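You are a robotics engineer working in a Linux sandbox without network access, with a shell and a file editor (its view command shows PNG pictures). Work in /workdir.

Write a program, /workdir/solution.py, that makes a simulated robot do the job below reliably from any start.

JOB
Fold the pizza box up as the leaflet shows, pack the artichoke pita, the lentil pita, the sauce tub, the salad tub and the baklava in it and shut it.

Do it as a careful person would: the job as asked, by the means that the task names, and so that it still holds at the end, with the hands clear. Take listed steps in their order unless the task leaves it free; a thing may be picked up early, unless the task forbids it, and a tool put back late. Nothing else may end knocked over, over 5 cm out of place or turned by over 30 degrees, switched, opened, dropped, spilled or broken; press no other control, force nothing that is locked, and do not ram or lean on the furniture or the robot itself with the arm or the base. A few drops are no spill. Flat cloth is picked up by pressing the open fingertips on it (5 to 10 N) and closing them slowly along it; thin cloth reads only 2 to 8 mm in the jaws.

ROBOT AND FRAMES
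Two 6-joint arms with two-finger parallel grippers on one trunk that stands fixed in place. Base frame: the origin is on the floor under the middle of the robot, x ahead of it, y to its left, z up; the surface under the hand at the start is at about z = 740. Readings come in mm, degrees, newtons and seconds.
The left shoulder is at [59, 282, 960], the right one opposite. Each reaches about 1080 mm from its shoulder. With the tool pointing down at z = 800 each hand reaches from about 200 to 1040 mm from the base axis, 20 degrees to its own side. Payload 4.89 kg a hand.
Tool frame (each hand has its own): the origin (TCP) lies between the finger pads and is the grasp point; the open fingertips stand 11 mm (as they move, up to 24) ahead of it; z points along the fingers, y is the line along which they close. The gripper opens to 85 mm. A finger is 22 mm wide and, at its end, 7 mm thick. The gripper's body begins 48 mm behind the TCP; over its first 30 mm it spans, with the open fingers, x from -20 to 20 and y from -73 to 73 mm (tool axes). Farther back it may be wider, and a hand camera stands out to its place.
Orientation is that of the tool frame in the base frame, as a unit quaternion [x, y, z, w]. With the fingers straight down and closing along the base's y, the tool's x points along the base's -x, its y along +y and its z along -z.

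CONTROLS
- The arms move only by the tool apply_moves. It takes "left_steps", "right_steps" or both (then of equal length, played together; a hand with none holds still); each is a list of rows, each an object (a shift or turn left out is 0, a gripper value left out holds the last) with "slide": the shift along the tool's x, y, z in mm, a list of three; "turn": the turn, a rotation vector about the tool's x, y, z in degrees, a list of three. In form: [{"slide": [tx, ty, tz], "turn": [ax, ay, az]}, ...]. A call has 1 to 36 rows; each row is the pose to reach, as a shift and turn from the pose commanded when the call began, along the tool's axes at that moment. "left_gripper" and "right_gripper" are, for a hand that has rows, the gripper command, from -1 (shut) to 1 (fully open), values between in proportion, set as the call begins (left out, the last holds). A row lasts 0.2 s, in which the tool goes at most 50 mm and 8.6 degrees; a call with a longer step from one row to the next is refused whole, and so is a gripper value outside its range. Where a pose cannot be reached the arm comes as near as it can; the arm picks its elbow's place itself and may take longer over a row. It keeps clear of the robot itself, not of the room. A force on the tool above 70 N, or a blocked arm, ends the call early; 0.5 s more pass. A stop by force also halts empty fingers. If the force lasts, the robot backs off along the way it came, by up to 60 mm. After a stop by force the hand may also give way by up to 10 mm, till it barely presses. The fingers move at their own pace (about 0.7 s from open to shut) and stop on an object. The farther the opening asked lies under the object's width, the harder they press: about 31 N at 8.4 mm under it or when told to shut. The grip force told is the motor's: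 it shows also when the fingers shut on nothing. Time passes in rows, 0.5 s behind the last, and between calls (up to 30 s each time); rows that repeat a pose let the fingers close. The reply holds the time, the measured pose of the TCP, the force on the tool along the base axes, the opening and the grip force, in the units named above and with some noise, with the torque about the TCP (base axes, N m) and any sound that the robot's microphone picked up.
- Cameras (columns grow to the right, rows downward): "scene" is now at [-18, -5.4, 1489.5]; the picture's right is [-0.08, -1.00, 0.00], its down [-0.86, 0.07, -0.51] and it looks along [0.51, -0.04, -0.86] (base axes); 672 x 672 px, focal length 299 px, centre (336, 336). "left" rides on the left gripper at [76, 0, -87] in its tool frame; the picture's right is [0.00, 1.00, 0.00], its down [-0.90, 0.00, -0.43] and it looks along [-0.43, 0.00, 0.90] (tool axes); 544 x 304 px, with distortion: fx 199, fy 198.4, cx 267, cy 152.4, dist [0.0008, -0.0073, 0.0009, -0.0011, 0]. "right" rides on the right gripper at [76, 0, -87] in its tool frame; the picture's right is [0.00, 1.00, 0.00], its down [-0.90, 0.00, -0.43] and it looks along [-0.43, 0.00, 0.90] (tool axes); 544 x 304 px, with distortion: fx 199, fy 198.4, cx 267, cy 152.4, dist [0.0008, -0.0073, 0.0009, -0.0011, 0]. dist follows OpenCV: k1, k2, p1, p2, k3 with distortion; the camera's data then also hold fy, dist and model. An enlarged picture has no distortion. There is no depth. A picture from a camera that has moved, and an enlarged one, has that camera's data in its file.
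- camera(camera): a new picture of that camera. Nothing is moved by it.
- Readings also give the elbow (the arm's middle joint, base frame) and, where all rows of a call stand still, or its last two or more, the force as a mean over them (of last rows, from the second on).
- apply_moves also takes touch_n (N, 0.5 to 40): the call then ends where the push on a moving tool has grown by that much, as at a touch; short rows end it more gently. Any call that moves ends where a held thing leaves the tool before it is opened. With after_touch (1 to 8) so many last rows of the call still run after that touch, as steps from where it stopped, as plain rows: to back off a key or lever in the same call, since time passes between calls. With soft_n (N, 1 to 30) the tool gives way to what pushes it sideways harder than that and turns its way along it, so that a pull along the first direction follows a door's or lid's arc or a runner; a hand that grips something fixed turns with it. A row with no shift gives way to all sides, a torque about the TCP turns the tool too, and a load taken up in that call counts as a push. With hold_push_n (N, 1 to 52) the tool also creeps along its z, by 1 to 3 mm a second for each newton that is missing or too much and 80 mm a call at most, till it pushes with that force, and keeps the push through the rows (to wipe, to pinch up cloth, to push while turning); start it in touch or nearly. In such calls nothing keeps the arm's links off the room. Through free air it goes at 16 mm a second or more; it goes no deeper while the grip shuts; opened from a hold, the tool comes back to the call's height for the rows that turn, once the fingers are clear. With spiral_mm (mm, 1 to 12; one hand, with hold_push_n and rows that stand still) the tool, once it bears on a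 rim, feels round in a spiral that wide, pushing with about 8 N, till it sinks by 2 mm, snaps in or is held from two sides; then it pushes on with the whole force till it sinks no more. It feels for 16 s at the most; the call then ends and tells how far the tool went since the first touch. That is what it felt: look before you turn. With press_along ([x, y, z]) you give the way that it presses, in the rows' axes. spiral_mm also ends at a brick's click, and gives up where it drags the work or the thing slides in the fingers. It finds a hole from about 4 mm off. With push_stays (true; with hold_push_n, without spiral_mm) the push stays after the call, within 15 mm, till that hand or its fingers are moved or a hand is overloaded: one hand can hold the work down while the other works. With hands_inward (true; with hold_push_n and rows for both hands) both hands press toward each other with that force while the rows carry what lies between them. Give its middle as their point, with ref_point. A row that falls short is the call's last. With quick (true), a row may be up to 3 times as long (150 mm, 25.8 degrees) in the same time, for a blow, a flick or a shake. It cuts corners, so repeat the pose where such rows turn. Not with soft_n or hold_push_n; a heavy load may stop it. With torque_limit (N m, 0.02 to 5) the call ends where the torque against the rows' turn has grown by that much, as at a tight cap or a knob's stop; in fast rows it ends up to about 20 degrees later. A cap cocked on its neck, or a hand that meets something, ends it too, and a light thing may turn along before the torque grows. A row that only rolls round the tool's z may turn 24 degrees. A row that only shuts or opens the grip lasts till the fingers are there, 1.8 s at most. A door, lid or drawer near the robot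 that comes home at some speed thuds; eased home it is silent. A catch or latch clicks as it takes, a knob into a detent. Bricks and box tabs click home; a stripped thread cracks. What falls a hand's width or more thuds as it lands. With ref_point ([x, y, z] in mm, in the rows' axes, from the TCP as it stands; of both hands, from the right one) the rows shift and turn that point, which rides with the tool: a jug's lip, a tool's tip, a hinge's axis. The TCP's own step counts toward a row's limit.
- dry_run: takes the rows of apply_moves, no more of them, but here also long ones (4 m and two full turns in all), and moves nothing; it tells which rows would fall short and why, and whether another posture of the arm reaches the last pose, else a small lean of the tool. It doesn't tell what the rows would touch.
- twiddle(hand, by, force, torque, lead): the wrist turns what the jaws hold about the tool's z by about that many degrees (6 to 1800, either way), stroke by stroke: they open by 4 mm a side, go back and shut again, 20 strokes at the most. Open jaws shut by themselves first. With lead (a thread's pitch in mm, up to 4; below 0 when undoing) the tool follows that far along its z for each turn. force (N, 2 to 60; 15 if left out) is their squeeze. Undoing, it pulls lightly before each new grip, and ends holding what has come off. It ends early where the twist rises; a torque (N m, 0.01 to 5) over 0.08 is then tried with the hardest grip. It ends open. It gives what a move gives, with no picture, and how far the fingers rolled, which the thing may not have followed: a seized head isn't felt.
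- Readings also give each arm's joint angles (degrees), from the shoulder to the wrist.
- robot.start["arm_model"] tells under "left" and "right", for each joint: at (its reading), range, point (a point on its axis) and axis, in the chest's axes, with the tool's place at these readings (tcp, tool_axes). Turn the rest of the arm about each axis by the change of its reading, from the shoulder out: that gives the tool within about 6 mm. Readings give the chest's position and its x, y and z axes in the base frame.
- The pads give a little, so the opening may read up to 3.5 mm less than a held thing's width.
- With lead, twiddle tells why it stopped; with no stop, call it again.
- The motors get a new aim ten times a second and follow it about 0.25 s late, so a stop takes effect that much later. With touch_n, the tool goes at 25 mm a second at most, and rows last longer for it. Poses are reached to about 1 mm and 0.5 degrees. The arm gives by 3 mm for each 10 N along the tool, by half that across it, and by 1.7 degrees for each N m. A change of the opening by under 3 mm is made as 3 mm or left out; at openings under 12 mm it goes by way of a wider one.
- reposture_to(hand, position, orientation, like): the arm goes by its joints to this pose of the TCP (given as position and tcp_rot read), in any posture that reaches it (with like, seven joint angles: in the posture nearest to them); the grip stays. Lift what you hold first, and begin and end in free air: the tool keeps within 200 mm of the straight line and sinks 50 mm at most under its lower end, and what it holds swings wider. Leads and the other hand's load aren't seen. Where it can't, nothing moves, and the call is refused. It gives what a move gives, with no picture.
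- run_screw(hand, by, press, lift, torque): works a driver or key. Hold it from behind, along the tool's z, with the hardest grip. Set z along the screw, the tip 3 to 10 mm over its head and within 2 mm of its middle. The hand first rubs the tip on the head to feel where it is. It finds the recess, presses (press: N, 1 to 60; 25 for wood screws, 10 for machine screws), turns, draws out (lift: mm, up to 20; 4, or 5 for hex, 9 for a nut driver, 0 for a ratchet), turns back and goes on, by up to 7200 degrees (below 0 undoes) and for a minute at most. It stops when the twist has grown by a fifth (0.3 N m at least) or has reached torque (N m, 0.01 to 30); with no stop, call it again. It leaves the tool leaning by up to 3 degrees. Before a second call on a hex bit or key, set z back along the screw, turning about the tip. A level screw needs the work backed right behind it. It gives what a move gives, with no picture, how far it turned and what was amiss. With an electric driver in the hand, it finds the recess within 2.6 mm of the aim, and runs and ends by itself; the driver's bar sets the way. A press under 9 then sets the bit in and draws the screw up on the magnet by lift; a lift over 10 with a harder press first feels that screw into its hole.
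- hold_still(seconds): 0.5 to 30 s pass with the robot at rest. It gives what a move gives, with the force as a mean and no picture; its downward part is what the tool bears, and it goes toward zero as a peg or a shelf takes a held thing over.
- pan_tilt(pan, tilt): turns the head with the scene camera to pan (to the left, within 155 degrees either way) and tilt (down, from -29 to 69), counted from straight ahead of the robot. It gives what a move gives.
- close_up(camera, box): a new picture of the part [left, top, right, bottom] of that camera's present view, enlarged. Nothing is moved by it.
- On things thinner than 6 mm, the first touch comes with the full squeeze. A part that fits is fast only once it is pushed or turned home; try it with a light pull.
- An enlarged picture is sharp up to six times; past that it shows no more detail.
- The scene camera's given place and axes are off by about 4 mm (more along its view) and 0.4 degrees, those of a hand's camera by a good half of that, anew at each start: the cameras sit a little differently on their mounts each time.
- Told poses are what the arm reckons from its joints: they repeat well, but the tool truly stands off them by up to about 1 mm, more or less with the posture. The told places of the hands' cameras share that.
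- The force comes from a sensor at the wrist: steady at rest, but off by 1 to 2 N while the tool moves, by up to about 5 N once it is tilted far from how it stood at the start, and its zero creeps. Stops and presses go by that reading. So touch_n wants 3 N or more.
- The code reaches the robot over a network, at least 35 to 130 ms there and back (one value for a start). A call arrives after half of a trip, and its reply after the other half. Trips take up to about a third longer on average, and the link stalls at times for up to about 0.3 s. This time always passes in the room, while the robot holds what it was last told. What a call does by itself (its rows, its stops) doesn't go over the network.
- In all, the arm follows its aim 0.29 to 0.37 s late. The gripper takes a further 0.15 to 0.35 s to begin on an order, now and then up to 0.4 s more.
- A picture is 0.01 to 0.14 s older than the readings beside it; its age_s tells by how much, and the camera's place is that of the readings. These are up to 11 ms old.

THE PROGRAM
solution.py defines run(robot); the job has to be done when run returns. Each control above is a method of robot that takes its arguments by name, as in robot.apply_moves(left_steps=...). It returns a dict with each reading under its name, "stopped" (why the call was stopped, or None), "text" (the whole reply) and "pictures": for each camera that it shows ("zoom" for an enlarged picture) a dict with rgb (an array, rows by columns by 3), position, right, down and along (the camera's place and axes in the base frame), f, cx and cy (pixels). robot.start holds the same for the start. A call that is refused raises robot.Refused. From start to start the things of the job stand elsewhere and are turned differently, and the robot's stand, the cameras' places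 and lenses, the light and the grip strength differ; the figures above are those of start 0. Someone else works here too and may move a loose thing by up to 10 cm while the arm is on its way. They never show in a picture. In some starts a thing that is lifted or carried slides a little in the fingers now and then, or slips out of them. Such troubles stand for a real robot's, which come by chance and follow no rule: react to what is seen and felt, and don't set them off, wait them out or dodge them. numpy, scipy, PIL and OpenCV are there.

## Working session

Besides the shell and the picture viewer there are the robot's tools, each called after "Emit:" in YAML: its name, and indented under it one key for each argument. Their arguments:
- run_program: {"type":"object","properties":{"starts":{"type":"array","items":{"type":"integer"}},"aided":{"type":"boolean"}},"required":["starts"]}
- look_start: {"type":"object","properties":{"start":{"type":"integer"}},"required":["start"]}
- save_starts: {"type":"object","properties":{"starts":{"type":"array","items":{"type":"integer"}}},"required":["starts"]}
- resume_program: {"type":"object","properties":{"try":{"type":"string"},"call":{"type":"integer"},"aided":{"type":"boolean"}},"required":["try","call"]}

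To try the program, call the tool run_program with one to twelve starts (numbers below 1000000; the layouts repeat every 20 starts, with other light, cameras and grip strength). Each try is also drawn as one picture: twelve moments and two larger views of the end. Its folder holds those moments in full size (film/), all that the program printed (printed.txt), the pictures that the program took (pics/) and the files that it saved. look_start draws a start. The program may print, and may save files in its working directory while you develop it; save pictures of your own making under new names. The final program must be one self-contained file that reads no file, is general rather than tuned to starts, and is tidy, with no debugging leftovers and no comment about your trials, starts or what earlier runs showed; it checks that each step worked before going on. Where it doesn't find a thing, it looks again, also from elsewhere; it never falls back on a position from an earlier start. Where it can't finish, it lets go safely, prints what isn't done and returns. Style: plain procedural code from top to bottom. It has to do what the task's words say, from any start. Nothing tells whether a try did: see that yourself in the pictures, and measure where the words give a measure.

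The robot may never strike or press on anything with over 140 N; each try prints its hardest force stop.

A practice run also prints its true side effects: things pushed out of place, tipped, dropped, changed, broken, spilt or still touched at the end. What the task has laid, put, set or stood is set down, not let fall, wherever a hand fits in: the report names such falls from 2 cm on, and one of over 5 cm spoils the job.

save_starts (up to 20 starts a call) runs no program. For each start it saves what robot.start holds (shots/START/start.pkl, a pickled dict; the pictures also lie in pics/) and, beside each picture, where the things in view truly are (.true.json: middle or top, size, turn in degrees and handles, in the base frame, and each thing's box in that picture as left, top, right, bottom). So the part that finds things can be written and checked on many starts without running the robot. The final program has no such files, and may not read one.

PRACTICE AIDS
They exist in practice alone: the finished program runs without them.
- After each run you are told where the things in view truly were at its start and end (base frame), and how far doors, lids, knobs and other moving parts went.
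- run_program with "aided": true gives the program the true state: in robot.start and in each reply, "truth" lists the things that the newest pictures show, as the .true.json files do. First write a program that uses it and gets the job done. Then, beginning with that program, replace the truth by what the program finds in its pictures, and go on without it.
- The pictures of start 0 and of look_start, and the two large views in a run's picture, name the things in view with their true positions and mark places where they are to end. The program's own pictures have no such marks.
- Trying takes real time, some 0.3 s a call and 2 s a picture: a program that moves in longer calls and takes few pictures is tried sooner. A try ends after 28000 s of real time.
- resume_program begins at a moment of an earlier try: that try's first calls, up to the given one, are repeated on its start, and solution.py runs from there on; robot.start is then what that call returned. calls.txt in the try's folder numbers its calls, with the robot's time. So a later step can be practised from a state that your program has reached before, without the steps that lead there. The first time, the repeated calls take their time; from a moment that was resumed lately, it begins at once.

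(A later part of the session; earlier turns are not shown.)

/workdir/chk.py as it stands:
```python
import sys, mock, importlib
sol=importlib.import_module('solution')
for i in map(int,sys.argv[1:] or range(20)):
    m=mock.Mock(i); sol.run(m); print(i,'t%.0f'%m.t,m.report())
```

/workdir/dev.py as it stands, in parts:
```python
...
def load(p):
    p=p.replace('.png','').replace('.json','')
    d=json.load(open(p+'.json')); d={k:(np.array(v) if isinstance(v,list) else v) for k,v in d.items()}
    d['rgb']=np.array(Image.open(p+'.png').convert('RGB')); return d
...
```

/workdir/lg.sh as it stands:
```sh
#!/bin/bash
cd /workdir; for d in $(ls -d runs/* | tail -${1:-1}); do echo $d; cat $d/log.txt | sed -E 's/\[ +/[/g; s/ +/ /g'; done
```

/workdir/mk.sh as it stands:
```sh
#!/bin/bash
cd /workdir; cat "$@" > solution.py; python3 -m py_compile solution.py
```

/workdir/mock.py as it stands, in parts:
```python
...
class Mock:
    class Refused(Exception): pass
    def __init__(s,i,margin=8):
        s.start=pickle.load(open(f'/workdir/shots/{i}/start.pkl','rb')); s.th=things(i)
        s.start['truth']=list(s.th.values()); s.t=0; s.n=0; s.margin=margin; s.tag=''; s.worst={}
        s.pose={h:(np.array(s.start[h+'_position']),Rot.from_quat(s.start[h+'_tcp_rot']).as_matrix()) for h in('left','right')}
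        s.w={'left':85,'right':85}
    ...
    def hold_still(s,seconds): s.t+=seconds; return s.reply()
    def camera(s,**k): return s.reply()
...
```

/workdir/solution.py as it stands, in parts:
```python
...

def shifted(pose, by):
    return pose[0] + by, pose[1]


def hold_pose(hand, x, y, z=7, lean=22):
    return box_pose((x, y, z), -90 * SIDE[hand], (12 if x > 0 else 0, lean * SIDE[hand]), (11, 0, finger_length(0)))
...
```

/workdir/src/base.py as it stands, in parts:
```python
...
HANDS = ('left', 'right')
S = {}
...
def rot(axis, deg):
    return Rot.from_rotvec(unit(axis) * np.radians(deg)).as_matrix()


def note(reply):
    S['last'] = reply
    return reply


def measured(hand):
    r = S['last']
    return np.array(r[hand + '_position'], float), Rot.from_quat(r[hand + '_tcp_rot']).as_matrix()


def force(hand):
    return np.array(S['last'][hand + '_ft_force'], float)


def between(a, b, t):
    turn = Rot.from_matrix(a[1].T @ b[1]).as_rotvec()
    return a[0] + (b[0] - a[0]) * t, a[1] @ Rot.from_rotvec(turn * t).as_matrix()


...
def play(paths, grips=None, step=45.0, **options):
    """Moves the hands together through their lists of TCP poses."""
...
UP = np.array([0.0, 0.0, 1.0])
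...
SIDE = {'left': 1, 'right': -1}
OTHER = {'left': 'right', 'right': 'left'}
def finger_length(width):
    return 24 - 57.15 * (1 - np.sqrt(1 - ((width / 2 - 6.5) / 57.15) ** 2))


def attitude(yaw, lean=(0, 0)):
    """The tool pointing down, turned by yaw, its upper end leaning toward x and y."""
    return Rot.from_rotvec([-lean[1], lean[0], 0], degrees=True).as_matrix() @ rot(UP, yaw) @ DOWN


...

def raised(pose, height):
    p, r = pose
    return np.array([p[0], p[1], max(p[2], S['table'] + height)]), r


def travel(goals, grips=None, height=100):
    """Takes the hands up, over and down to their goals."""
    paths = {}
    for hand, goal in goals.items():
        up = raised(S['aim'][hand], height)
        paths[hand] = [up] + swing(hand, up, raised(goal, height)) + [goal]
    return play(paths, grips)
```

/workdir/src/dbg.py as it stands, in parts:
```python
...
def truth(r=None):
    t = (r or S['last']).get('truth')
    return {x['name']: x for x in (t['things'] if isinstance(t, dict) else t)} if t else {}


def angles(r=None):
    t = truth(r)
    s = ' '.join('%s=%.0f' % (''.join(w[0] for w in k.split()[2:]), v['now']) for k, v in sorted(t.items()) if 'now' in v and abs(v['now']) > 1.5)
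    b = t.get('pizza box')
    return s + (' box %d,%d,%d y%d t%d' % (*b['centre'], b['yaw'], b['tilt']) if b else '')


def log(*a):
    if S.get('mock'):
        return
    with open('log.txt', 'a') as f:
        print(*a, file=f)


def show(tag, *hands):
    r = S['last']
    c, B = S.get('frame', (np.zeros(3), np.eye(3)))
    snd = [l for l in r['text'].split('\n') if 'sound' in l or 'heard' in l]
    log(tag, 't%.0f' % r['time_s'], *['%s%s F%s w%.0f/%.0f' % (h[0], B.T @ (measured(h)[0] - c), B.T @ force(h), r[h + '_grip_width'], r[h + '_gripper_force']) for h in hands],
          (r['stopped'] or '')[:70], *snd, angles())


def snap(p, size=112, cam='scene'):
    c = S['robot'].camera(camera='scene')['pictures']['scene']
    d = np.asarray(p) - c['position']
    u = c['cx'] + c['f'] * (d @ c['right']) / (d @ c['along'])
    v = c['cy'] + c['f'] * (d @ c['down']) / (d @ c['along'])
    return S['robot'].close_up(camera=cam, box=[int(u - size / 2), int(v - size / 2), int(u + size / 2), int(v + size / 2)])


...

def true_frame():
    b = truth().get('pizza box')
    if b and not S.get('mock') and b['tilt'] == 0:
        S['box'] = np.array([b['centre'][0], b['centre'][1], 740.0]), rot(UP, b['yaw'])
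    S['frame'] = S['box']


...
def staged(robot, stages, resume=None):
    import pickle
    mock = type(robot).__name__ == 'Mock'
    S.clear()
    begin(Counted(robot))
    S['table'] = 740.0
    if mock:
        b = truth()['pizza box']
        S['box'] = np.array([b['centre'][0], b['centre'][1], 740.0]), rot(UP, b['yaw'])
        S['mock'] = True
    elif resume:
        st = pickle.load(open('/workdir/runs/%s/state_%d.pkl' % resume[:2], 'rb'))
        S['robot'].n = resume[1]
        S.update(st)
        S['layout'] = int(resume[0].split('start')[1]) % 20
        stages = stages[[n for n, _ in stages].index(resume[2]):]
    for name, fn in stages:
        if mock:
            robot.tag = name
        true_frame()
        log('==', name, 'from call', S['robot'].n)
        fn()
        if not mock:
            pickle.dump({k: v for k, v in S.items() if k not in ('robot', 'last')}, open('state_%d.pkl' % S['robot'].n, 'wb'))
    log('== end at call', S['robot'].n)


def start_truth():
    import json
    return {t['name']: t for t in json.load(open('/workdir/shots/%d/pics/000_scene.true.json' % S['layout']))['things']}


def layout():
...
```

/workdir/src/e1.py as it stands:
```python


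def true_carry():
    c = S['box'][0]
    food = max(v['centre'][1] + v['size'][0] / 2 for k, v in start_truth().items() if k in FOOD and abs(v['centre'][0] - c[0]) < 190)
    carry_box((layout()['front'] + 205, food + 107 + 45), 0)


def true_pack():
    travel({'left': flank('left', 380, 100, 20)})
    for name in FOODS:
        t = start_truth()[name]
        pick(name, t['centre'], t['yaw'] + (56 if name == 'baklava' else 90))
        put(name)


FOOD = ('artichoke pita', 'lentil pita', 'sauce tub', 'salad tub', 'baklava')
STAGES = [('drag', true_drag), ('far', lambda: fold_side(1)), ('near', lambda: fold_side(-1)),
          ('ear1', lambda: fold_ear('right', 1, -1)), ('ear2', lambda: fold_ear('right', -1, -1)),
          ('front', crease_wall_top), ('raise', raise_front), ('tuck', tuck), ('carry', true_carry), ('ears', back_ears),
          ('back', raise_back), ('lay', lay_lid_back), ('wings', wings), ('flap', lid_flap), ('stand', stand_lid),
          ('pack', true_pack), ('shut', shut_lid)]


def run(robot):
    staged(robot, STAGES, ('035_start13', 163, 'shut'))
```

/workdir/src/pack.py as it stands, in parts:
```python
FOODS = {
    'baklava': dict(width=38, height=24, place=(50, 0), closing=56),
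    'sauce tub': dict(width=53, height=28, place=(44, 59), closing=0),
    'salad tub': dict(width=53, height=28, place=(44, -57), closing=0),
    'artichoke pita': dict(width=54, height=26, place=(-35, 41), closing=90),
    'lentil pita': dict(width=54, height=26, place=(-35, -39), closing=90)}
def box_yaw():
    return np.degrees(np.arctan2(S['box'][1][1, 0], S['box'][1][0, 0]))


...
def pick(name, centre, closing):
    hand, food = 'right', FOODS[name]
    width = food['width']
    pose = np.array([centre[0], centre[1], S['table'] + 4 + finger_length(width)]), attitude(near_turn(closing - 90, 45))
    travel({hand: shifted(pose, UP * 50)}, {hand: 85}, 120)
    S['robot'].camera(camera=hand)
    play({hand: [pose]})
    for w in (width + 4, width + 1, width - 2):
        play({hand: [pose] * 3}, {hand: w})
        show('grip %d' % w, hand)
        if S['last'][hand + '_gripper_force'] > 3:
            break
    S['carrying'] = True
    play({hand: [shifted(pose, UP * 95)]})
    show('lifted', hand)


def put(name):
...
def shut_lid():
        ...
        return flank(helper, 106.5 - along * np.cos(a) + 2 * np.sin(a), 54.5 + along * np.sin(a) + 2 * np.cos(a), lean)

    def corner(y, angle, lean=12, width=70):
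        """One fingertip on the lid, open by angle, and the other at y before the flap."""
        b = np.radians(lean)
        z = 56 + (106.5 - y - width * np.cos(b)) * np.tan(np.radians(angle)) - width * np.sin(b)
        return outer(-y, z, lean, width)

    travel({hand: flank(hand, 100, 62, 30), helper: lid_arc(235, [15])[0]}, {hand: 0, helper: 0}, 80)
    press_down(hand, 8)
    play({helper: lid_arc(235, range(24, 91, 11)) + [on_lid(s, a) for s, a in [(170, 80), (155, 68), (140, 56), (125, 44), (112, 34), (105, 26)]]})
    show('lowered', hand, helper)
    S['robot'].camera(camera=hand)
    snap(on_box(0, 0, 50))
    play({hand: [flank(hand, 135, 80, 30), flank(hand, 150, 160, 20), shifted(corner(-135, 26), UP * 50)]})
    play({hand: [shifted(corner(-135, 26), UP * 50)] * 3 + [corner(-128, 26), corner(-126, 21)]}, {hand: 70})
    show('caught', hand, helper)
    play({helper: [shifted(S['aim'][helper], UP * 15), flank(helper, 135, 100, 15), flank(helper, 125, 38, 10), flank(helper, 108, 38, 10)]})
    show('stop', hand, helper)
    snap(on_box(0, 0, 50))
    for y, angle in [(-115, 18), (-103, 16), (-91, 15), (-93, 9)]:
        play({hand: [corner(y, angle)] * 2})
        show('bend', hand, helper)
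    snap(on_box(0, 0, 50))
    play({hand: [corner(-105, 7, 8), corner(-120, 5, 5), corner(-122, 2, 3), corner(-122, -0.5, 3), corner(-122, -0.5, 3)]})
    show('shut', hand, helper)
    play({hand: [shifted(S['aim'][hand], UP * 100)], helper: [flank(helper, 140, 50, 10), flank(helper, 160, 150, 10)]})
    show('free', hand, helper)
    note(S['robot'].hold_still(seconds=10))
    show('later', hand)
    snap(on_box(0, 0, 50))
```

Emit:
resume_program:
  try: "035_start13"
  call: 163
  aided: true

```text
start 13: the program ran to its end; ended at 372 s after 22 calls; force stops 0; side effects: none; picture: runs/036_start13/film.png
truly, at the start (base frame, mm): pizza box middle [457.0, 77.0, 741.0], turned -6.0 degrees; artichoke pita middle [458.0, -223.0, 753.0], turned 18.0 degrees; pizza box inside top [457.0, 79.0, 743.0], turned -6.0 degrees; lentil pita middle [670.0, -278.0, 753.0], turned -161.0 degrees; sauce tub middle [651.0, -170.0, 754.0], turned -88.0 degrees; salad tub middle [440.0, -313.0, 754.0], turned 88.0 degrees; baklava middle [326.0, -261.0, 752.0], turned -149.0 degrees; box leaflet middle [794.0, 80.0, 873.0], turned -90.0 degrees; pizza box right side middle [584.0, 65.0, 741.0], turned to 0.0 degrees (shut 90.0, open 0.0); pizza box right front ear middle [571.0, -67.0, 741.0], turned to -0.0 degrees (shut 90.0, open 0.0); pizza box right back ear middle [597.0, 197.0, 741.0], turned to 0.0 degrees (shut 90.0, open 0.0); tall divider middle [430.0, -505.0, 790.0], turned 0.0 degrees; medium divider middle [430.0, -465.0, 782.0], turned 0.0 degrees; slotted comb middle [566.0, -565.0, 764.0], turned -90.0 degrees; short divider middle [430.0, -545.0, 774.0], turned 0.0 degrees; slotted comb middle [614.0, -565.0, 764.0], turned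 -90.0 degrees
truly, at the end (base frame, mm): pizza box middle [514.0, -4.0, 741.0], turned 1.0 degrees; pizza box wall top middle [517.0, -107.0, 795.0], turned to 81.1 degrees (shut 90.0, open 0.0); pizza box lid flap middle [516.0, -100.0, 772.0], turned to 88.7 degrees (shut 90.0, open 0.0); pizza box inner wall middle [516.0, -104.0, 769.0], turned to 98.0 degrees (shut 90.0, open 0.0); pizza box front wall middle [517.0, -111.0, 768.0], turned to 89.5 degrees (shut 90.0, open 0.0); pizza box lid middle [514.0, 2.0, 794.0], turned to 91.2 degrees (shut 90.0, open 0.0); pizza box left front ear middle [444.0, -109.0, 768.0], turned to 89.6 degrees (shut 90.0, open 0.0); pizza box back wall middle [512.0, 103.0, 768.0], turned to 88.8 degrees (shut 90.0, open 0.0); pizza box left back ear middle [440.0, 97.0, 768.0], turned to 91.8 degrees (shut 90.0, open 0.0); pizza box left lid wing middle [417.0, -3.0, 773.0], turned to 88.2 degrees (shut 90.0, open 0.0); pizza box right lid wing middle [612.0, 0.0, 773.0], turned to 89.0 degrees (shut 90.0, open 0.0); pizza box left side middle [413.0, -6.0, 768.0], turned to 89.2 degrees (shut 90.0, open 0.0); pizza box right side middle [616.0, -2.0, 768.0], turned to 89.2 degrees (shut 90.0, open 0.0); box leaflet middle [794.0, 80.0, 873.0], turned -90.0 degrees; medium divider middle [430.0, -465.0, 782.0], turned 0.0 degrees; tall divider middle [430.0, -505.0, 790.0], turned 0.0 degrees
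truly, parts that move: pizza box right side turns from 90 (shut) to 0 (open) degrees: 0 at the start, 0 to 89.2 on the way, 89.2 at the end; pizza box right front ear turns from 90 (shut) to 0 (open) degrees: -0 at the start, -0 to -0 on the way, -0 at the end; pizza box right back ear turns from 90 (shut) to 0 (open) degrees: 0 at the start, 0 to 91.7 on the way, 89.8 at the end; pizza box lid flap turns from 90 (shut) to 0 (open) degrees: 57.5 at the start, 57.3 to 99 on the way, 88.7 at the end; pizza box wall top turns from 90 (shut) to 0 (open) degrees: 80.9 at the start, 80.9 to 81.1 on the way, 81.1 at the end; pizza box inner wall turns from 90 (shut) to 0 (open) degrees: 98.2 at the start, 98 to 98.2 on the way, 98 at the end; pizza box left side turns from 90 (shut) to 0 (open) degrees: 88.7 at the start, 88.7 to 89.2 on the way, 89.2 at the end; pizza box front wall turns from 90 (shut) to 0 (open) degrees: 89.6 at the start, 89.5 to 89.6 on the way, 89.5 at the end
```

View /workdir/pics/m.png

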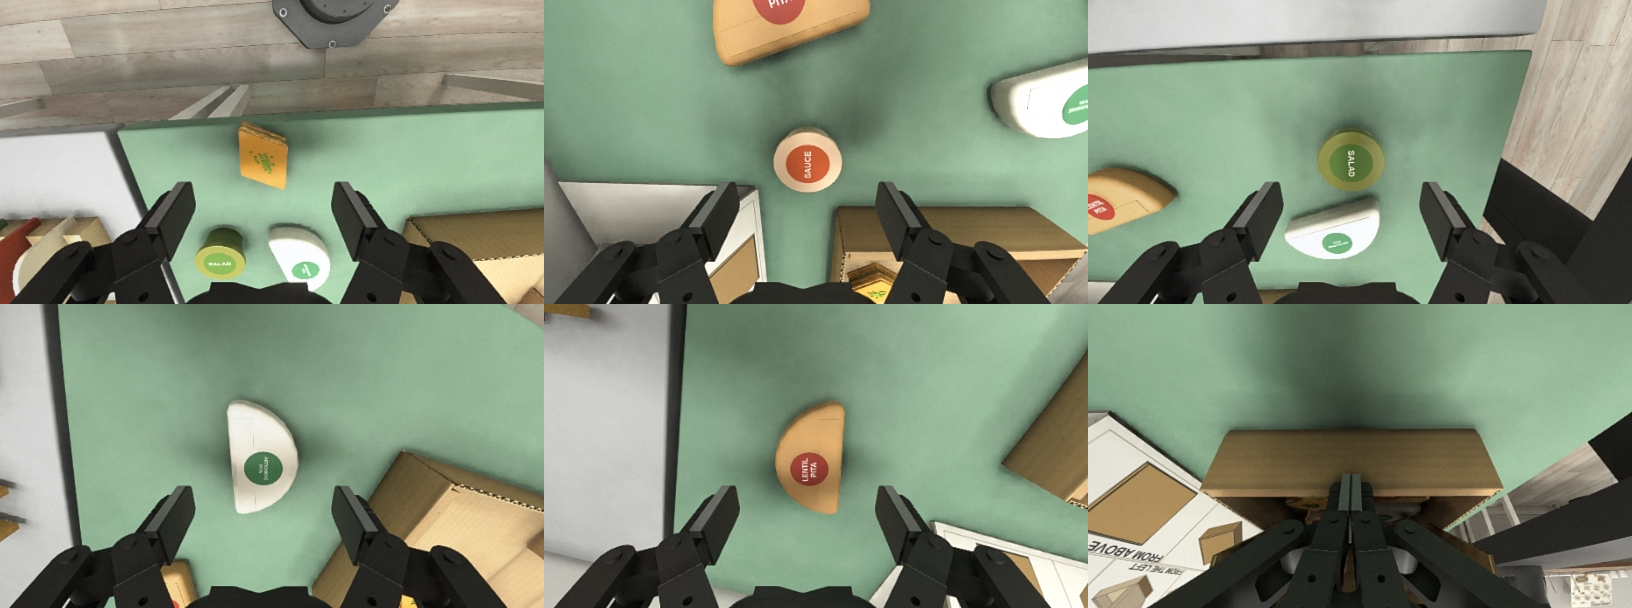

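```bash
cd /workdir; ./lg.sh | sed -E 's/ (fw|iw|lfe|ls|rfe|rs|wt|llw|rlw)=[0-9]+//g'
mkdir -p keep; cp -r src keep/src_036
```

```text
runs/036_start13
== shut from call 163
lowered t345 r[0.4 -122.3 73.8] F[-1.2 -0.6 8.6] w0/13 l[1.3 34.2 117.9] F[-1.1 -1.3 1.9] w0/13 bw=90 lbe=94 l=64 lf=57 rbe=92 box 514,-2,741 y1 t0
caught t351 r[0.2 -95.6 128.3] F[0.3 0.9 0.3] w70/0 l[1.4 34.3 117.6] F[-0.6 -1.8 0.3] w0/18 bw=90 l=68 lf=57 rbe=92 box 514,-2,741 y1 t0
stop t353 r[-0.5 -95.6 128.3] F[1. 0.9 0.1] w70/0 l[1.1 122.9 59.6] F[-0.4 -0.8 -0.2] w0/19 bw=90 lbe=94 l=68 lf=57 rbe=92 box 514,-2,741 y1 t0
bend t354 r[-0.1 -84.5 115. ] F[0.3 0.4 0.2] w70/0 l[1. 122.9 59.6] F[-0.2 -0.1 -0.4] w0/14 bw=90 lbe=94 l=71 lf=62 rbe=92 box 514,-2,741 y1 t0
bend t355 r[-0.5 -72.2 105.5] F[-0.2 -0.7 0. ] w71/1 l[1. 123.4 59.6] F[-0.6 1.4 -0.6] w0/13 bw=90 lbe=94 l=74 lf=79 rbe=92 box 514,-2,741 y1 t0
bend t356 r[-0.2 -60.7 100.1] F[-0.5 -2.3 0.1] w71/2 l[1.3 123.6 59.6] F[-0.4 2.5 -0.6] w0/13 bw=89 lbe=94 l=76 lf=99 rbe=92 box 514,-2,741 y1 t0
bend t358 r[-0.1 -62.7 86. ] F[0.7 -3. 1.6] w71/2 l[1.3 123.9 59.6] F[-0.3 3.6 -0.1] w0/13 bw=88 lbe=94 l=82 lf=96 rbe=92 box 514,-2,741 y1 t0
shut t359 r[-0. -88.1 69.7] F[1.2 1.5 1.1] w70/0 l[1.1 123.1 59.5] F[0.5 -1.6 -0.3] w0/19 bw=90 lbe=94 l=90 lf=90 rbe=92 box 514,-4,741 y1 t0
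free t361 r[-0.4 -88.1 168.9] F[0.5 0.4 -0.2] w70/0 l[0.7 175.5 171.5] F[-0.7 -0.4 -0.9] w0/18 bw=89 lbe=92 l=91 lf=89 rbe=90 box 514,-4,741 y1 t0
later t372 r[-0.4 -88.1 168.9] F[0.6 0.5 -0.1] w70/0 bw=89 lbe=92 l=91 lf=89 rbe=90 box 514,-4,741 y1 t0
== end at call 185
```

View /workdir/runs/036_start13/film.png

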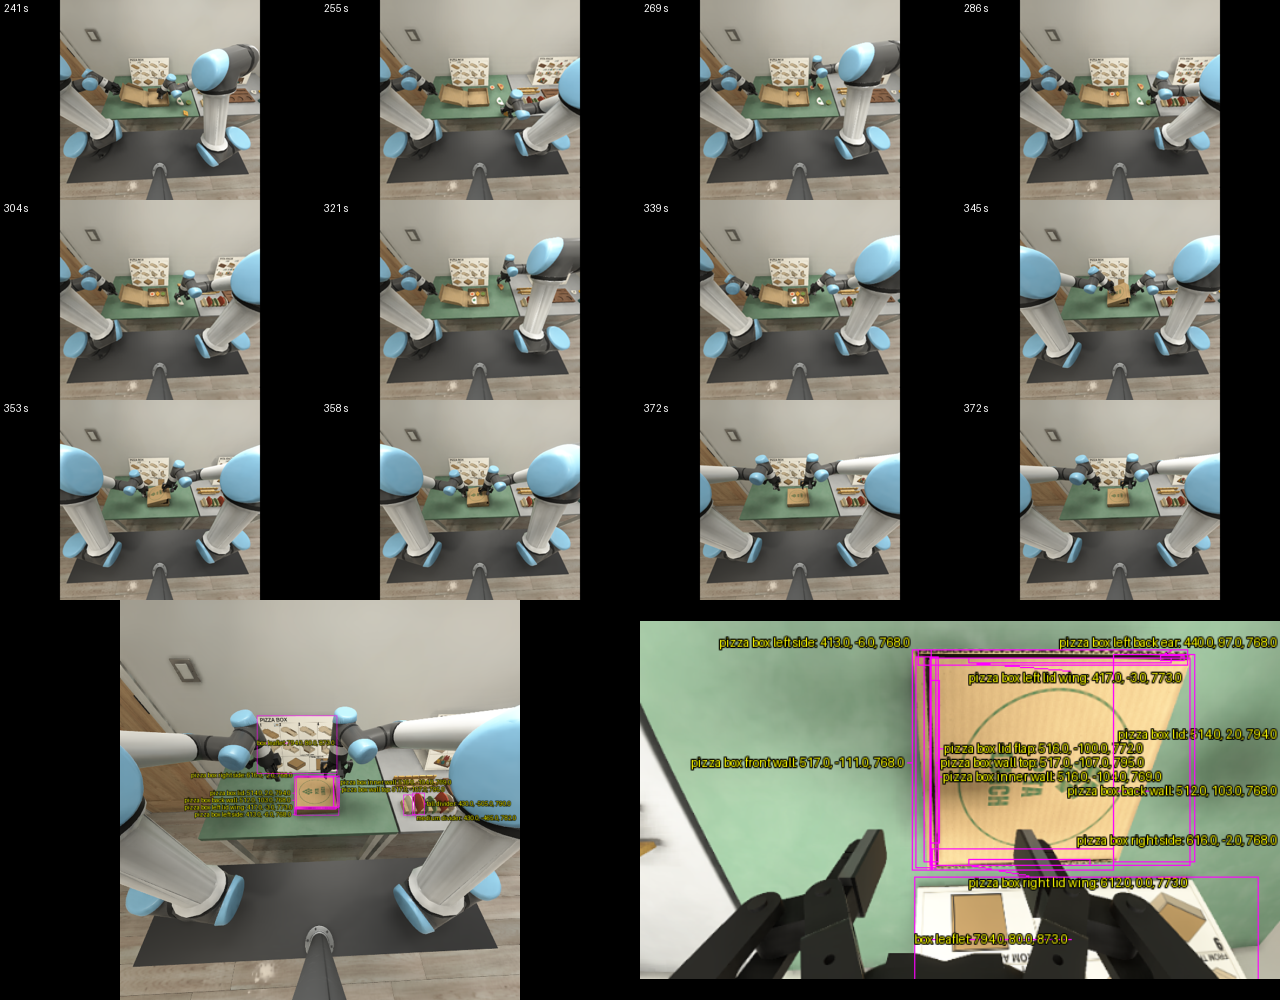

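```bash
cd /workdir
python3 - <<'E'
import pickle,json,numpy as np
for i in range(20):
    s=pickle.load(open(f'shots/{i}/start.pkl','rb'))
    th={t['name']:t for t in json.load(open(f'shots/{i}/pics/000_scene.true.json'))['things']}
    print(i,s['left_position'],s['right_position'],s['chest position'],s['head pan, tilt'],th['pizza box']['centre'][2],[th[k]['size'] for k in ('artichoke pita','sauce tub','baklava') if k in th], np.round(s['pictures']['left']['f']))
print(s.keys()); print(s['pictures']['left'].keys())
E
cat runs/036_start13/printed.txt | tail -5; cat runs/036_start13/calls.txt | tail -30
```

```text
0 [672.6, 282.9, 983.2] [600.9, -360.3, 1029.7] [-0.0, -0.1, 959.9] [-4.6, 59.1] 741.0 [[100.0, 54.0, 26.0], [53.0, 53.0, 28.0], [68.0, 46.0, 24.0]] 199.0
1 [632.7, 319.0, 1006.2] [577.8, -290.3, 1064.2] [0.3, 0.0, 960.0] [0.3, 61.7] 741.0 [[100.0, 54.0, 26.0], [53.0, 53.0, 28.0], [68.0, 46.0, 24.0]] 199.0
2 [533.2, 173.6, 1081.2] [632.2, -405.5, 1055.7] [-0.1, -0.1, 959.9] [2.1, 59.4] 741.0 [[100.0, 54.0, 26.0], [53.0, 53.0, 28.0], [68.0, 46.0, 24.0]] 199.0
3 [570.0, 360.1, 1075.5] [553.7, -88.9, 1068.6] [0.0, 0.1, 959.9] [17.1, 54.3] 741.0 [[100.0, 54.0, 26.0], [53.0, 53.0, 28.0], [68.0, 46.0, 24.0]] 199.0
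4 [533.9, 170.5, 1024.6] [681.4, -298.9, 1062.3] [-0.1, 0.1, 960.0] [6.7, 66.7] 741.0 [[100.0, 54.0, 26.0], [53.0, 53.0, 28.0], [68.0, 46.0, 24.0]] 199.0
5 [594.8, 304.3, 980.9] [533.9, -170.1, 1037.7] [0.0, 0.0, 960.0] [10.0, 60.5] 741.0 [[100.0, 54.0, 26.0], [53.0, 53.0, 28.0], [68.0, 46.0, 24.0]] 199.0
6 [585.3, 261.0, 998.0] [652.8, -282.1, 998.3] [-0.0, 0.1, 960.1] [-0.9, 55.5] 741.0 [[100.0, 54.0, 26.0], [53.0, 53.0, 28.0], [68.0, 46.0, 24.0]] 199.0
7 [535.2, 167.4, 1048.9] [626.2, -257.6, 997.9] [0.1, -0.1, 960.0] [-0.7, 54.5] 741.0 [[100.0, 54.0, 26.0], [53.0, 53.0, 28.0], [68.0, 46.0, 24.0]] 199.0
8 [532.3, 175.8, 1028.3] [649.8, -221.2, 999.9] [-0.1, 0.1, 960.1] [0.6, 62.5] 741.0 [[100.0, 54.0, 26.0], [53.0, 53.0, 28.0], [68.0, 46.0, 24.0]] 199.0
9 [605.2, 223.4, 1035.6] [600.1, -285.3, 975.3] [-0.2, 0.0, 959.9] [7.9, 51.4] 741.0 [[100.0, 54.0, 26.0], [53.0, 53.0, 28.0], [68.0, 46.0, 24.0]] 199.0
10 [706.2, 384.4, 1041.5] [701.4, -291.5, 1029.0] [0.2, 0.2, 960.0] [17.1, 63.0] 741.0 [[100.0, 54.0, 26.0], [53.0, 53.0, 28.0], [68.0, 46.0, 24.0]] 199.0
11 [688.0, 331.9, 1026.0] [571.2, -220.6, 1002.4] [0.2, 0.1, 960.0] [5.1, 54.9] 741.0 [[100.0, 54.0, 26.0], [53.0, 53.0, 28.0], [68.0, 46.0, 24.0]] 199.0
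12 [617.9, 99.7, 1020.7] [592.1, -457.6, 1068.3] [0.1, 0.0, 960.0] [-10.1, 66.4] 741.0 [[100.0, 54.0, 26.0], [53.0, 53.0, 28.0], [68.0, 46.0, 24.0]] 199.0
13 [644.8, 49.9, 1009.3] [541.6, -445.2, 1070.8] [0.0, -0.0, 960.1] [-2.2, 55.7] 741.0 [[100.0, 54.0, 26.0], [53.0, 53.0, 28.0], [68.0, 46.0, 24.0]] 199.0
14 [546.0, 129.6, 1011.6] [527.9, -374.7, 984.4] [0.1, -0.0, 960.0] [-2.2, 63.3] 741.0 [[100.0, 54.0, 26.0], [53.0, 53.0, 28.0], [68.0, 46.0, 24.0]] 199.0
15 [615.9, 209.5, 1022.5] [615.8, -269.3, 1010.3] [0.0, 0.0, 959.9] [7.2, 55.7] 741.0 [[100.0, 54.0, 26.0], [53.0, 53.0, 28.0], [68.0, 46.0, 24.0]] 199.0
16 [674.1, 320.4, 1025.9] [611.3, -228.2, 996.5] [0.0, -0.1, 960.1] [18.5, 54.5] 741.0 [[100.0, 54.0, 26.0], [53.0, 53.0, 28.0], [68.0, 46.0, 24.0]] 199.0
17 [615.3, 335.2, 1006.3] [603.9, -95.5, 1051.8] [0.1, 0.1, 959.9] [7.6, 57.6] 741.0 [[100.0, 54.0, 26.0], [53.0, 53.0, 28.0], [68.0, 46.0, 24.0]] 199.0
18 [516.4, 220.5, 1022.4] [613.6, -305.5, 987.1] [0.1, -0.1, 959.8] [6.7, 54.6] 741.0 [[100.0, 54.0, 26.0], [53.0, 53.0, 28.0], [68.0, 46.0, 24.0]] 199.0
19 [661.7, 283.0, 980.1] [577.7, -282.6, 997.1] [-0.0, -0.2, 960.1] [-0.7, 57.4] 741.0 [[100.0, 54.0, 26.0], [53.0, 53.0, 28.0], [68.0, 46.0, 24.0]] 199.0
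dict_keys(['stopped', 'text', 'time_s', 'left_position', 'left_tcp_rot', 'left_ft_force', 'left_wrist_torque', 'left_grip_width', 'left_gripper_force', 'left_joint angles', 'left_elbow', 'right_position', 'right_tcp_rot', 'right_ft_force', 'right_wrist_torque', 'right_grip_width', 'right_gripper_force', 'right_joint angles', 'right_elbow', 'chest position', 'chest axes', 'head pan, tilt', 'pictures', 'arm_model'])
dict_keys(['position', 'right', 'down', 'along', 'f', 'cx', 'cy', 'fy', 'dist', 'model', 'age_s', 'rgb'])
156 322.5 s apply_moves
157 324.4 s apply_moves
158 325.7 s apply_moves
159 327.0 s apply_moves
160 328.3 s apply_moves
161 331.2 s apply_moves
162 332.4 s apply_moves
163 334.5 s apply_moves
164 338.8 s apply_moves
165 340.5 s apply_moves
166 345.0 s apply_moves
167 345.1 s camera
168 345.2 s camera
169 345.3 s close_up
170 349.0 s apply_moves
171 350.9 s apply_moves
172 353.0 s apply_moves
173 353.1 s camera
174 353.2 s close_up
175 354.3 s apply_moves
176 355.4 s apply_moves
177 356.4 s apply_moves
178 357.5 s apply_moves
179 357.6 s camera
180 357.7 s close_up
181 359.4 s apply_moves
182 361.3 s apply_moves
183 371.9 s hold_still
184 372.0 s camera
185 372.1 s close_up
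```

```bash
cd /workdir; cat > src/model.py <<'E'


def blank_panels():
    """name: (parent, the way it points from its crease, the crease's distance, outline), all in the flat blank."""
    def both(*half):
        return list(half) + [(-x, y) for x, y in half[::-1]]

    panels = {'base': (None, (0, 1), 0, both((101.5, -106.5), (101.5, 106.5))),
              'front wall': ('base', (0, -1), 106.5, both((101.5, -106.5), (101.5, -160))),
              'wall top': ('front wall', (0, -1), 160, both((98.5, -160), (98.5, -166))),
              'inner wall': ('wall top', (0, -1), 166, both((98.5, -166), (98.5, -217.5), (75, -217.5), (75, -220.5), (41, -220.5), (41, -217.5))),
              'back wall': ('base', (0, 1), 106.5, both((101.5, 106.5), (101.5, 160))),
              'lid': ('back wall', (0, 1), 160, both((97, 160), (97, 362))),
              'lid flap': ('lid', (0, 1), 362, both((92, 362), (81, 406)))}
    for s, name in FLANKS.items():
        panels[name + ' side'] = 'base', (s, 0), 101.5, [(s * x, y) for x, y in [(101.5, -103.5), (154.5, -103.5), (154.5, 103.5), (101.5, 103.5)]]
        panels[name + ' wing'] = 'lid', (s, 0), 97, [(s * x, y) for x, y in [(97, 165), (142, 214), (142, 338), (97, 355)]]
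        for e, end in ENDS.items():
            panels[f'{name} {end} ear'] = name + ' side', (0, e), 103.5, [(s * x, e * y) for x, y in [(104.5, 103.5), (152.5, 103.5), (152.5, 163), (104.5, 163)]]
    return panels


FLANKS = {1: 'far', -1: 'near'}
ENDS = {-1: 'front', 1: 'back'}
PANELS = blank_panels()


def box_faces(folds):
    """The upper and lower outline of each panel in the box's frame, with the creases at these angles."""
    frames, faces = {None: (np.array([0, 0, 1.5]), np.eye(3))}, []
    for name, (parent, way, crease, outline) in PANELS.items():
        (p, r), way = frames[parent], np.array([*way, 0.0])
        turn = rot(np.cross(way, UP), folds.get(name, 0))
        p, r = frames[name] = p + r @ (way - turn @ way) * crease, r @ turn
        faces += [p + np.array([(x, y, z) for x, y in outline]) @ r.T for z in (1.5, -1.5)]
    return faces
E
python3 - <<'E'
import sys; sys.path.insert(0,'/workdir')
import numpy as np, cv2, json, dev
exec(open('src/base.py').read()+open('src/model.py').read())
import glob
ims=[]
for f in ['runs/002_start12/pics/'+x for x in sorted(__import__('os').listdir('runs/002_start12/pics')) if x.endswith('png')]: print(f)
E
```

```text
runs/002_start12/pics/000_left.png
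runs/002_start12/pics/000_right.png
runs/002_start12/pics/000_scene.png
runs/002_start12/pics/002_scene.png
runs/002_start12/pics/003_zoom.png
runs/002_start12/pics/004_zoom.png
runs/002_start12/pics/005_zoom.png
runs/002_start12/pics/006_zoom.png
runs/002_start12/pics/007_zoom.png
runs/002_start12/pics/008_zoom.png
runs/002_start12/pics/009_zoom.png
runs/002_start12/pics/010_zoom.png
```

```bash
cd /workdir; cat > src/fold.py <<'E'


def on_box(x, y, z):
    return S['box'][0] + S['box'][1] @ [x, y, z]


def box_pose(point, yaw, lean=(0, 0), spot=(0, 0, 0)):
    """The TCP pose that puts a spot of the tool at a point of the box's frame."""
    r = S['box'][1] @ attitude(yaw, lean)
    return on_box(*point) - r @ np.array(spot, float), r


def hold_pose(hand, x, y, z=7, lean=22):
    """The shut hand, leaning to its own side, with its lowest edge at a point of the box's frame."""
    return box_pose((x, y, z), -90 * SIDE[hand], (12 if x > 0 else 0, lean * SIDE[hand]), (11, 0, finger_length(0)))


def flank(hand, y, z, lean=-3, x=0):
    """The shut hand with the inner corner of its tip at y from the box's middle, toward its own side."""
    own = SIDE[hand]
    return box_pose((x, own * y, z), -90 * own, (0, own * lean), (-11, 0, finger_length(0)))


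def outer(y, z, lean, width):
    """The open right hand with its outer fingertip at y before the box's middle."""
    return box_pose((0, -y, z), 0, (0, -lean), (0, -width / 2, finger_length(width)))


def lookout(hand):
    return box_pose((0, 200 if hand == 'left' else -130, 230), 0, (15, 0))


def arc(centre, radius, angles):
    return [(centre + radius * np.cos(a), radius * np.sin(a)) for a in np.radians(angles)]


def press_down(hand, newtons, brace=(0, 0, 0)):
    pose = S['aim'][hand]
    play({hand: [pose] * 3 + [shifted(pose, S['box'][1] @ brace)] * 2},
         hold_push_n=newtons, press_along=(pose[1].T @ -UP).tolist(), push_stays=True)
    S['holder'] = hand, measured(hand)[0]


def follow_holder():
    """The box slides with the hand that holds it down."""
    hand, before = S['holder']
    now = measured(hand)[0]
    S['box'] = S['box'][0] + (now - before) * [1, 1, 0], S['box'][1]
    S['holder'] = hand, now


def let_up(*hands):
    play({hand: [shifted(S['aim'][hand], UP * 45)] for hand in hands})
    S['aim'].update({hand: measured(hand) for hand in hands})


def slide_box(centre):
    """Two fingertips press on base and lid and slide the box there, square to the table."""
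    spots = {'left': (45, 215), 'right': (-20, -40)}
    start, goal = S['box'], (np.array([*centre, TABLE]), np.eye(3))
    travel({hand: hold_pose(hand, *spots[hand]) for hand in HANDS}, dict.fromkeys(HANDS, 0))
    paths = {hand: [] for hand in HANDS}
    for t in (0, 0, 0, 0.25, 0.5, 0.75, 1, 1):
        place, turn = between(start, goal, t)
        place[1] = max(place[1], between(start, goal, min(1, 2 * t))[0][1])
        S['box'] = place, turn
        for hand in HANDS:
            paths[hand].append(hold_pose(hand, *spots[hand], -2))
    play(paths, step=15)
    show('slid', *HANDS)
    let_up(*HANDS)


def pry(hand, tip, crease, length, outward, newtons=20, upto=58):
    """Presses a finger against the edge of a flat panel and lifts the edge by friction."""
    edge = crease + length
    reach = edge - newtons / 2
    outward = S['box'][1] @ outward
    play({hand: [tip(edge + 8, -1), tip(edge + 2, -1.5), tip((edge + reach) / 2, -1.5), tip(reach, -1.5), tip(reach, -1.5)]})
    for _ in range(3):
        show('edge %.1f' % (edge - reach), hand)
        missing = newtons - force(hand) @ outward
        if -8 < missing < 3:
            break
        reach -= missing / 3
        play({hand: [tip(reach, -1.5)] * 2})
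    overlap = edge - reach
    play({hand: [tip(crease + length * np.cos(a) - overlap * np.cos(a / 2), length * np.sin(a) - overlap * np.sin(a / 2) * (a > 0.3))
                 for a in np.radians([a for a in (3, 7, 12, 17, 24, 32, 41, 50, 58) if a <= upto])]})
    show('pried', hand)
    follow_holder()


def side_tip(s, y):
    """Poses of the outer finger of the half open hand that works at the far (1) or the near (-1) edge."""
    spot = (11, 15, finger_length(30))
    return lambda x, z, lean=0: box_pose((s * x, y + s * 11, z), -90 * s, (8 * s, s * lean), spot)


def fold_over(s, y, crease, length, low):
    """Folds a side or a wing right over, so that it springs back to upright."""
    hand, tip, k = WORKER[s], side_tip(s, y), length / 53
    pry(hand, tip, crease, length, [s, 0, 0])
    over = [(48.5, 6, 0), (36.5, 10, 0), (26.5, 22, 0), (17.5, 34, 4), (4.5, 41, 10), (-9.5, 41, 16), (-21.5, 37, 20),
            (-31.5, 29, 20), (-38.5, 20, 20), (-41.5, 12, 20)] + [(-41.5, low, 20)] * 8
    play({hand: [tip(*p) for p in arc(crease, length + 8, [50, 30, 6])] + [tip(crease + k * x, k * z, lean) for x, z, lean in over]})
    show('flat', hand, OTHER[hand])
    play({hand: [tip(crease + k * x, k * z, 20) for x, z in [(-37.5, 21), (-26.5, 35), (-9.5, 45), (8.5, 48), (13.5, 80)]]})


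def fold_side(s):
    hand, holder = WORKER[s], WORKER[-s]
    travel({hand: side_tip(s, 0)(163, 6), holder: hold_pose(holder, -45 if s > 0 else 35, 0)}, {hand: 30, holder: 0})
    press_down(holder, 45, (0 if s > 0 else -5, 0, 0))
    fold_over(s, 0, 101.5, 53, 7)
    let_up(holder)


def fold_ear(s, end):
    """Sweeps an ear round and pinches it on its side wall. True if both cards were between the pads."""
    hand, holder, width = WORKER[s], WORKER[-s], 50
    spot = EAR_HOLDS[s, end]

    def inner(u, v, z=33, gap=width):
        point = (s * (101.5 - u + gap / 2), end * (104 + v), z)
        return box_pose(point, -90 * s, (0, s * EAR_LEAN[s, end]), (0, 0, finger_length(width)))

    travel({hand: inner(-46, 27, gap=0), holder: hold_pose(holder, *spot)}, dict.fromkeys(HANDS, 0))
    press_down(holder, 25)
    play({hand: [inner(-25, 31, gap=0), inner(-10, 36, gap=0)]})
    play({hand: [inner(15, 36)] * 3 + [inner(30, 26), inner(38, 12), inner(38, -5), inner(34, -18), inner(28, -26)]}, {hand: width})
    play({hand: [inner(28, -26)]}, {hand: 4})
    show('squeezed', hand)
    pinched = S['last'][hand + '_grip_width']
    play({hand: [inner(28, -26)] * 2 + [inner(35, -15), inner(38, 0), inner(32, 14), inner(30, 16, 65)]}, {hand: width})
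    let_up(holder)
    return 6 < pinched < 14


def crease_wall_top():
    """Lifts the inner wall and irons the crease behind it, which must lead when the wall is rolled over."""
    hand, holder = 'right', 'left'

    def tip(*p):
        return flank(hand, *p)

    travel({hand: tip(226, 6), holder: hold_pose(holder, 0, -121, 7, 28)}, dict.fromkeys(HANDS, 0), 80)
    press_down(holder, 48)
    pry(hand, tip, 163, 54.5, [0, -1, 0], 18)
    play({hand: [tip(*p) for p in arc(163, 62.5, [50, 30]) + [
        (224, 14, 15), (218, 14, 36), (195, 14, 36), (175, 14, 36), (170, 14.5, 36), (166, 16, 36), (163, 18, 36),
        (160, 20, 36), (153, 22, 32), (149, 22, 28), (149, 22, 28)]]})
    show('iron', hand, holder)
    play({hand: [tip(165, 22, 26), tip(178, 14, 20)]})
    follow_holder()
    let_up(holder)
    travel({holder: hold_pose(holder, 0, 20)}, None, 80)
    press_down(holder, 48)
    play({hand: [tip(*p) for p in [(174, 14, 30), (166, 15, 30), (158, 17, 28), (150, 17, 22), (143, 15, 14), (141, 13, 8), (141, 13, 8)]]})
    show('iron', hand, holder)
    play({hand: [tip(160, 18, 14), tip(178, 12, 10)]})


def raise_front():
    """Stands the front wall up and straddles it, so that the inner finger rolls the inner wall down."""
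    hand = 'right'

    def tip(*p):
        return flank(hand, *p)

    pry(hand, tip, 106.5, 55, [0, -1, 0], 18, 41)
    play({hand: [tip(y, 36, 6) for y in (130, 120, 109, 109)]})
    show('upright', hand)
    follow_holder()
    play({hand: [tip(150, 30, 10), tip(180, 35, 20), outer(178, 42, 45, 36)]})
    play({hand: [outer(175, 42, 45, 36)] * 3 + [outer(y, 42, 45, 36) for y in (150, 130, 115, 108)]
          + [outer(108, z, lean, 36) for z, lean in [(42, 35), (42, 20), (40, 0), (32, 0), (18, 0), (6, 0)]]}, {hand: 36})
    show('down', hand)


def tuck():
    """Squeezes the doubled wall and pulls till its tabs are in their slots."""
    hand, holder = 'right', 'left'
    play({hand: [outer(108, 6, 0, 30)] * 3}, {hand: 0})
    for y in range(110, 123, 4):
        play({hand: [outer(y - 2, 5.5, 0, 16)] * 2 + [outer(y, 6.5, 0, 16)] * 2})
        show('pull', hand, holder)
        if S['last'][hand + '_grip_width'] < 12:
            break
    pose = outer(108, 6, 0, 9)
    play({hand: [pose] * 2})
    play({hand: [pose] * 4 + [shifted(pose, UP * 65)]}, {hand: 30})
    show('open', hand)
    let_up(holder)


def lid_arc(radius, angles):
    return [flank('left', y, z, 36 - max(0, a - 70) / 2) for a, (y, z) in zip(angles, arc(106.5, radius, angles))]


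def flap_tip(y, z, lean=-3):
    return flank('left', y, z, lean, FLAP_X)


def raise_back():
    """Turns up the lid's edge to get a finger under it, and stands the back wall up."""
    hand, holder = 'left', 'right'
    travel({hand: flap_tip(415, 6), holder: hold_pose(holder, *LID_HOLD)}, dict.fromkeys(HANDS, 0))
    press_down(holder, 45)
    pry(hand, flap_tip, 362, 44, [0, 1, 0], 18, 41)
    play({hand: [flap_tip(*p) for p in arc(362, 54, [35, 20]) + [(414, 5, 15), (408, 5, 32), (397, 5, 32)]]})
    show('under', hand)
    let_up(holder)
    travel({holder: hold_pose(holder, 0, -10)})
    press_down(holder, 25)
    play({hand: lid_arc(288, [4, 12]) + lid_arc(278, range(23, 101, 11))})
    show('up', hand)
    play({hand: lid_arc(278, range(89, 40, -12)) + [flank(hand, 335, 215, 30), flank(hand, 330, 290, 10)]})
    glance(hand, 'back wall')


def lay_lid_back():
    hand, angles = 'left', range(72, 0, -10)
    play({hand: [hold_pose(hand, 35, 200, 290, -10), hold_pose(hand, 35, 150, 170, -25)]
          + [hold_pose(hand, 35, y, z + 5, 22 - 0.65 * a) for a, (y, z) in zip(angles, arc(106.5, 134.5, angles))]})
    press_down(hand, 45, (-5, 0, 0))
    let_up('right')


def wings():
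    travel({'right': side_tip(-1, NEAR_Y)(150, 6)}, {'right': 30}, 130)
    fold_over(-1, NEAR_Y, 97, 45, 5.5)
    glance('right', 'near wing')
    travel({'right': hold_pose('right', *LID_HOLD)}, {'right': 0}, 80)
    press_down('right', 45)
    let_up('left')
    travel({'left': side_tip(1, 225)(150, 6)}, {'left': 30}, 70)
    fold_over(1, 225, 97, 45, 5.5)
    glance('left', 'far wing')


def lid_flap():
    """Folds the flap only a little past square: its spring is what keeps the lid shut."""
    hand = 'left'
    travel({hand: flap_tip(415, 6)}, {hand: 0}, 90)
    if S['folds'].get('lid flap', 0) < 14:
        pry(hand, flap_tip, 362, 44, [0, 1, 0], 18)
        play({hand: [flap_tip(*p) for p in arc(362, 52, [50, 30])]})
    play({hand: [flap_tip(*p) for p in [(414, 5, 15), (408, 5, 30), (398, 6, 30), (388, 15, 30), (376, 26, 26), (362, 31, 20), (350, 29, 15), (350, 29, 15)]]})
    show('flap', hand)
    play({hand: [flap_tip(375, 29, 20), flap_tip(405, 16, 30), flap_tip(425, 50, 10)]})
    glance(hand, 'lid flap')


def stand_lid():
    hand, holder = 'left', 'right'
    play({hand: [flap_tip(405, 16, 30)]})
    play({holder: [hold_pose(holder, LID_HOLD[0], y, z + 3) for y, z in arc(106.5, LID_HOLD[1] - 106.5, [3, 10, 20, 30, 45, 60])]})
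    S['aim'][holder] = measured(holder)
    travel({holder: hold_pose(holder, 0, -10)}, None, 120)
    press_down(holder, 25)
    play({hand: lid_arc(235, range(4, 104, 11))})
    show('up', hand)
    play({hand: lid_arc(235, range(89, 10, -12)) + [flank(hand, 400, 45, 30), flank(hand, 420, 160, 10), flank(hand, 400, 240, 0)]})
    let_up(holder)


WORKER = {1: 'left', -1: 'right'}
EAR_HOLDS = {(1, -1): (-60, -150), (-1, -1): (35, 0), (1, 1): (-30, -10), (-1, 1): (60, 260)}
EAR_LEAN = {(1, -1): 15, (-1, -1): 15, (1, 1): 15, (-1, 1): 15}
LID_HOLD = (-45, 230)
FLAP_X = 0
NEAR_Y = 235
E
python3 - <<'E'
s=open('/workdir/src/base.py').read()
s=s.replace("S = {}\n","TABLE = 740.0\nS = {}\n").replace("S['table']","TABLE")
s=s.replace("def raised(pose","def shifted(pose, by):\n    return pose[0] + by, pose[1]\n\n\ndef raised(pose")
open('/workdir/src/base.py','w').write(s)
s=open('/workdir/src/pack.py').read().replace("S['table']","TABLE")
open('/workdir/src/pack.py','w').write(s)
E
cat > src/e1.py <<'E'


def look(*names):
    travel({h: lookout(h) for h in HANDS})
    for h in HANDS:
        note(S['robot'].camera(camera=h))
        keep_truth()
    true_frame()
    log('look', angles())


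def keep_truth():
    if not S.get('mock'):
        import json
        json.dump({'truth': truth(), 'box': [S['box'][0].tolist(), box_yaw()]}, open('truth_%d.json' % S['robot'].n, 'w'))
        for k, v in truth().items():
            if k == 'pizza box lid flap':
                S['folds']['lid flap'] = v['now']


def glance(hand, name):
    note(S['robot'].camera(camera=hand))
    keep_truth()
    log('glance', name, angles())


def food_limit(x):
    return max(v['centre'][1] + v['size'][0] / 2 for k, v in start_truth().items() if k in FOODS and abs(v['centre'][0] - x) < 101 + v['size'][0] / 2 + 30)


def true_place(front_reach, keep):
    x = layout()['front'] + 184
    y = food_limit(x) + front_reach + 40
    slide_box((x, y))
    look()


def true_pack():
    play({'left': [flank('left', 400, 240, 0)]})
    for name in FOODS:
        t = start_truth()[name]
        pick(name, t['centre'], t['yaw'] + (56 if name == 'baklava' else 90))
        put(name)


def seq(*fns):
    return lambda: [f() for f in fns]


STAGES = [('look', look), ('place', lambda: true_place(220, True)),
          ('far', seq(lambda: fold_side(1), look)), ('near', seq(lambda: fold_side(-1), look)),
          ('ear1', lambda: fold_ear(1, -1)), ('ear2', seq(lambda: fold_ear(-1, -1), look)),
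          ('front', crease_wall_top), ('raise', raise_front), ('tuck', seq(tuck, look)), ('carry', lambda: true_place(110, False)),
          ('ear3', lambda: fold_ear(1, 1)), ('ear4', seq(lambda: fold_ear(-1, 1), look)),
          ('back', raise_back), ('lay', lay_lid_back), ('wings', wings), ('flap', lid_flap), ('stand', seq(stand_lid, look)),
          ('pack', seq(true_pack, look)), ('shut', seq(shut_lid, look))]


def run(robot):
    staged(robot, STAGES, None)
E
python3 - <<'E'
s=open('/workdir/src/dbg.py').read()
s=s.replace("    S['table'] = 740.0\n","    S['folds'] = {}\n").replace("        true_frame()\n        log('==', name","        if 'box' not in S:\n            true_frame()\n        log('==', name")
open('/workdir/src/dbg.py','w').write(s)
s=open('/workdir/src/pack.py').read()
s=s.replace("    S['robot'].camera(camera=hand)\n    snap(on_box(0, 0, 50))\n","").replace("    snap(on_box(0, 0, 50))\n","").replace("    note(S['robot'].hold_still(seconds=10))\n    show('later', hand)\n","")
s=s.replace("    travel({hand: flank(hand, 100, 62, 30), helper: lid_arc(235, [15])[0]}, {hand: 0, helper: 0}, 80)\n",
"    play({helper: [flank(helper, 400, 240, 0), flank(helper, 420, 160, 10), flank(helper, 400, 35, 30)]}, {helper: 0})\n    travel({hand: flank(hand, 100, 62, 30)}, {hand: 0}, 100)\n")
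s=s.replace("lid_arc(235, range(24, 91, 11))","lid_arc(235, range(2, 91, 11))")
open('/workdir/src/pack.py','w').write(s)
E
cat > b.sh <<'E'
#!/bin/bash
cd /workdir; ./mk.sh src/base.py src/model.py src/fold.py src/pack.py src/dbg.py src/e1.py
E
chmod +x b.sh; ./b.sh; sed -i 's/margin=8/margin=18/' mock.py; time python3 chk.py 13 1 12 9
```

```text
13 t429 far arms 18 link-1/link-1 #13; front arms 12 pad-1-7/pad1-7 #50; wings arms 11 pad-1-7/link-1 #117
1 t431 far arms 18 link-1/link-1 #13; front arms 12 pad1-7/pad-1-7 #50; wings arms -31 upper/w2 #106
12 t430 far left leaflet 6 link1 #8; far arms 18 link-1/link-1 #13; front arms 12 pad-1-7/pad1-7 #50; wings arms -27 upper/w2 #106
9 t435 look right ik -1 reach 836 #1; place right ik -1 reach 870 #2; far right ik -1 reach 837 #6; far left leaflet 11 link1 #8; far arms 18 link-1/link-1 #13; near right ik -1 reach 837 #17; ear1 right ik -1 reach 837 #28; ear2 right ik -1 reach 819 #42; front right ik -1 reach 837 #43; front arms 12 pad1-7/pad-1-7 #50; tuck right ik -1 reach 817 #70; carry right ik -1 reach 837 #71; back right ik -1 reach 823 #90; wings right ik -1 reach 825 #106; wings arms 11 pad-1-7/link-1 #117; flap right ik -1 reach 819 #125; stand right ik -1 reach 819 #134; pack right ik -1 reach 836 #158
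real	0m9.963s
user	0m9.941s
sys	0m0.064s
```

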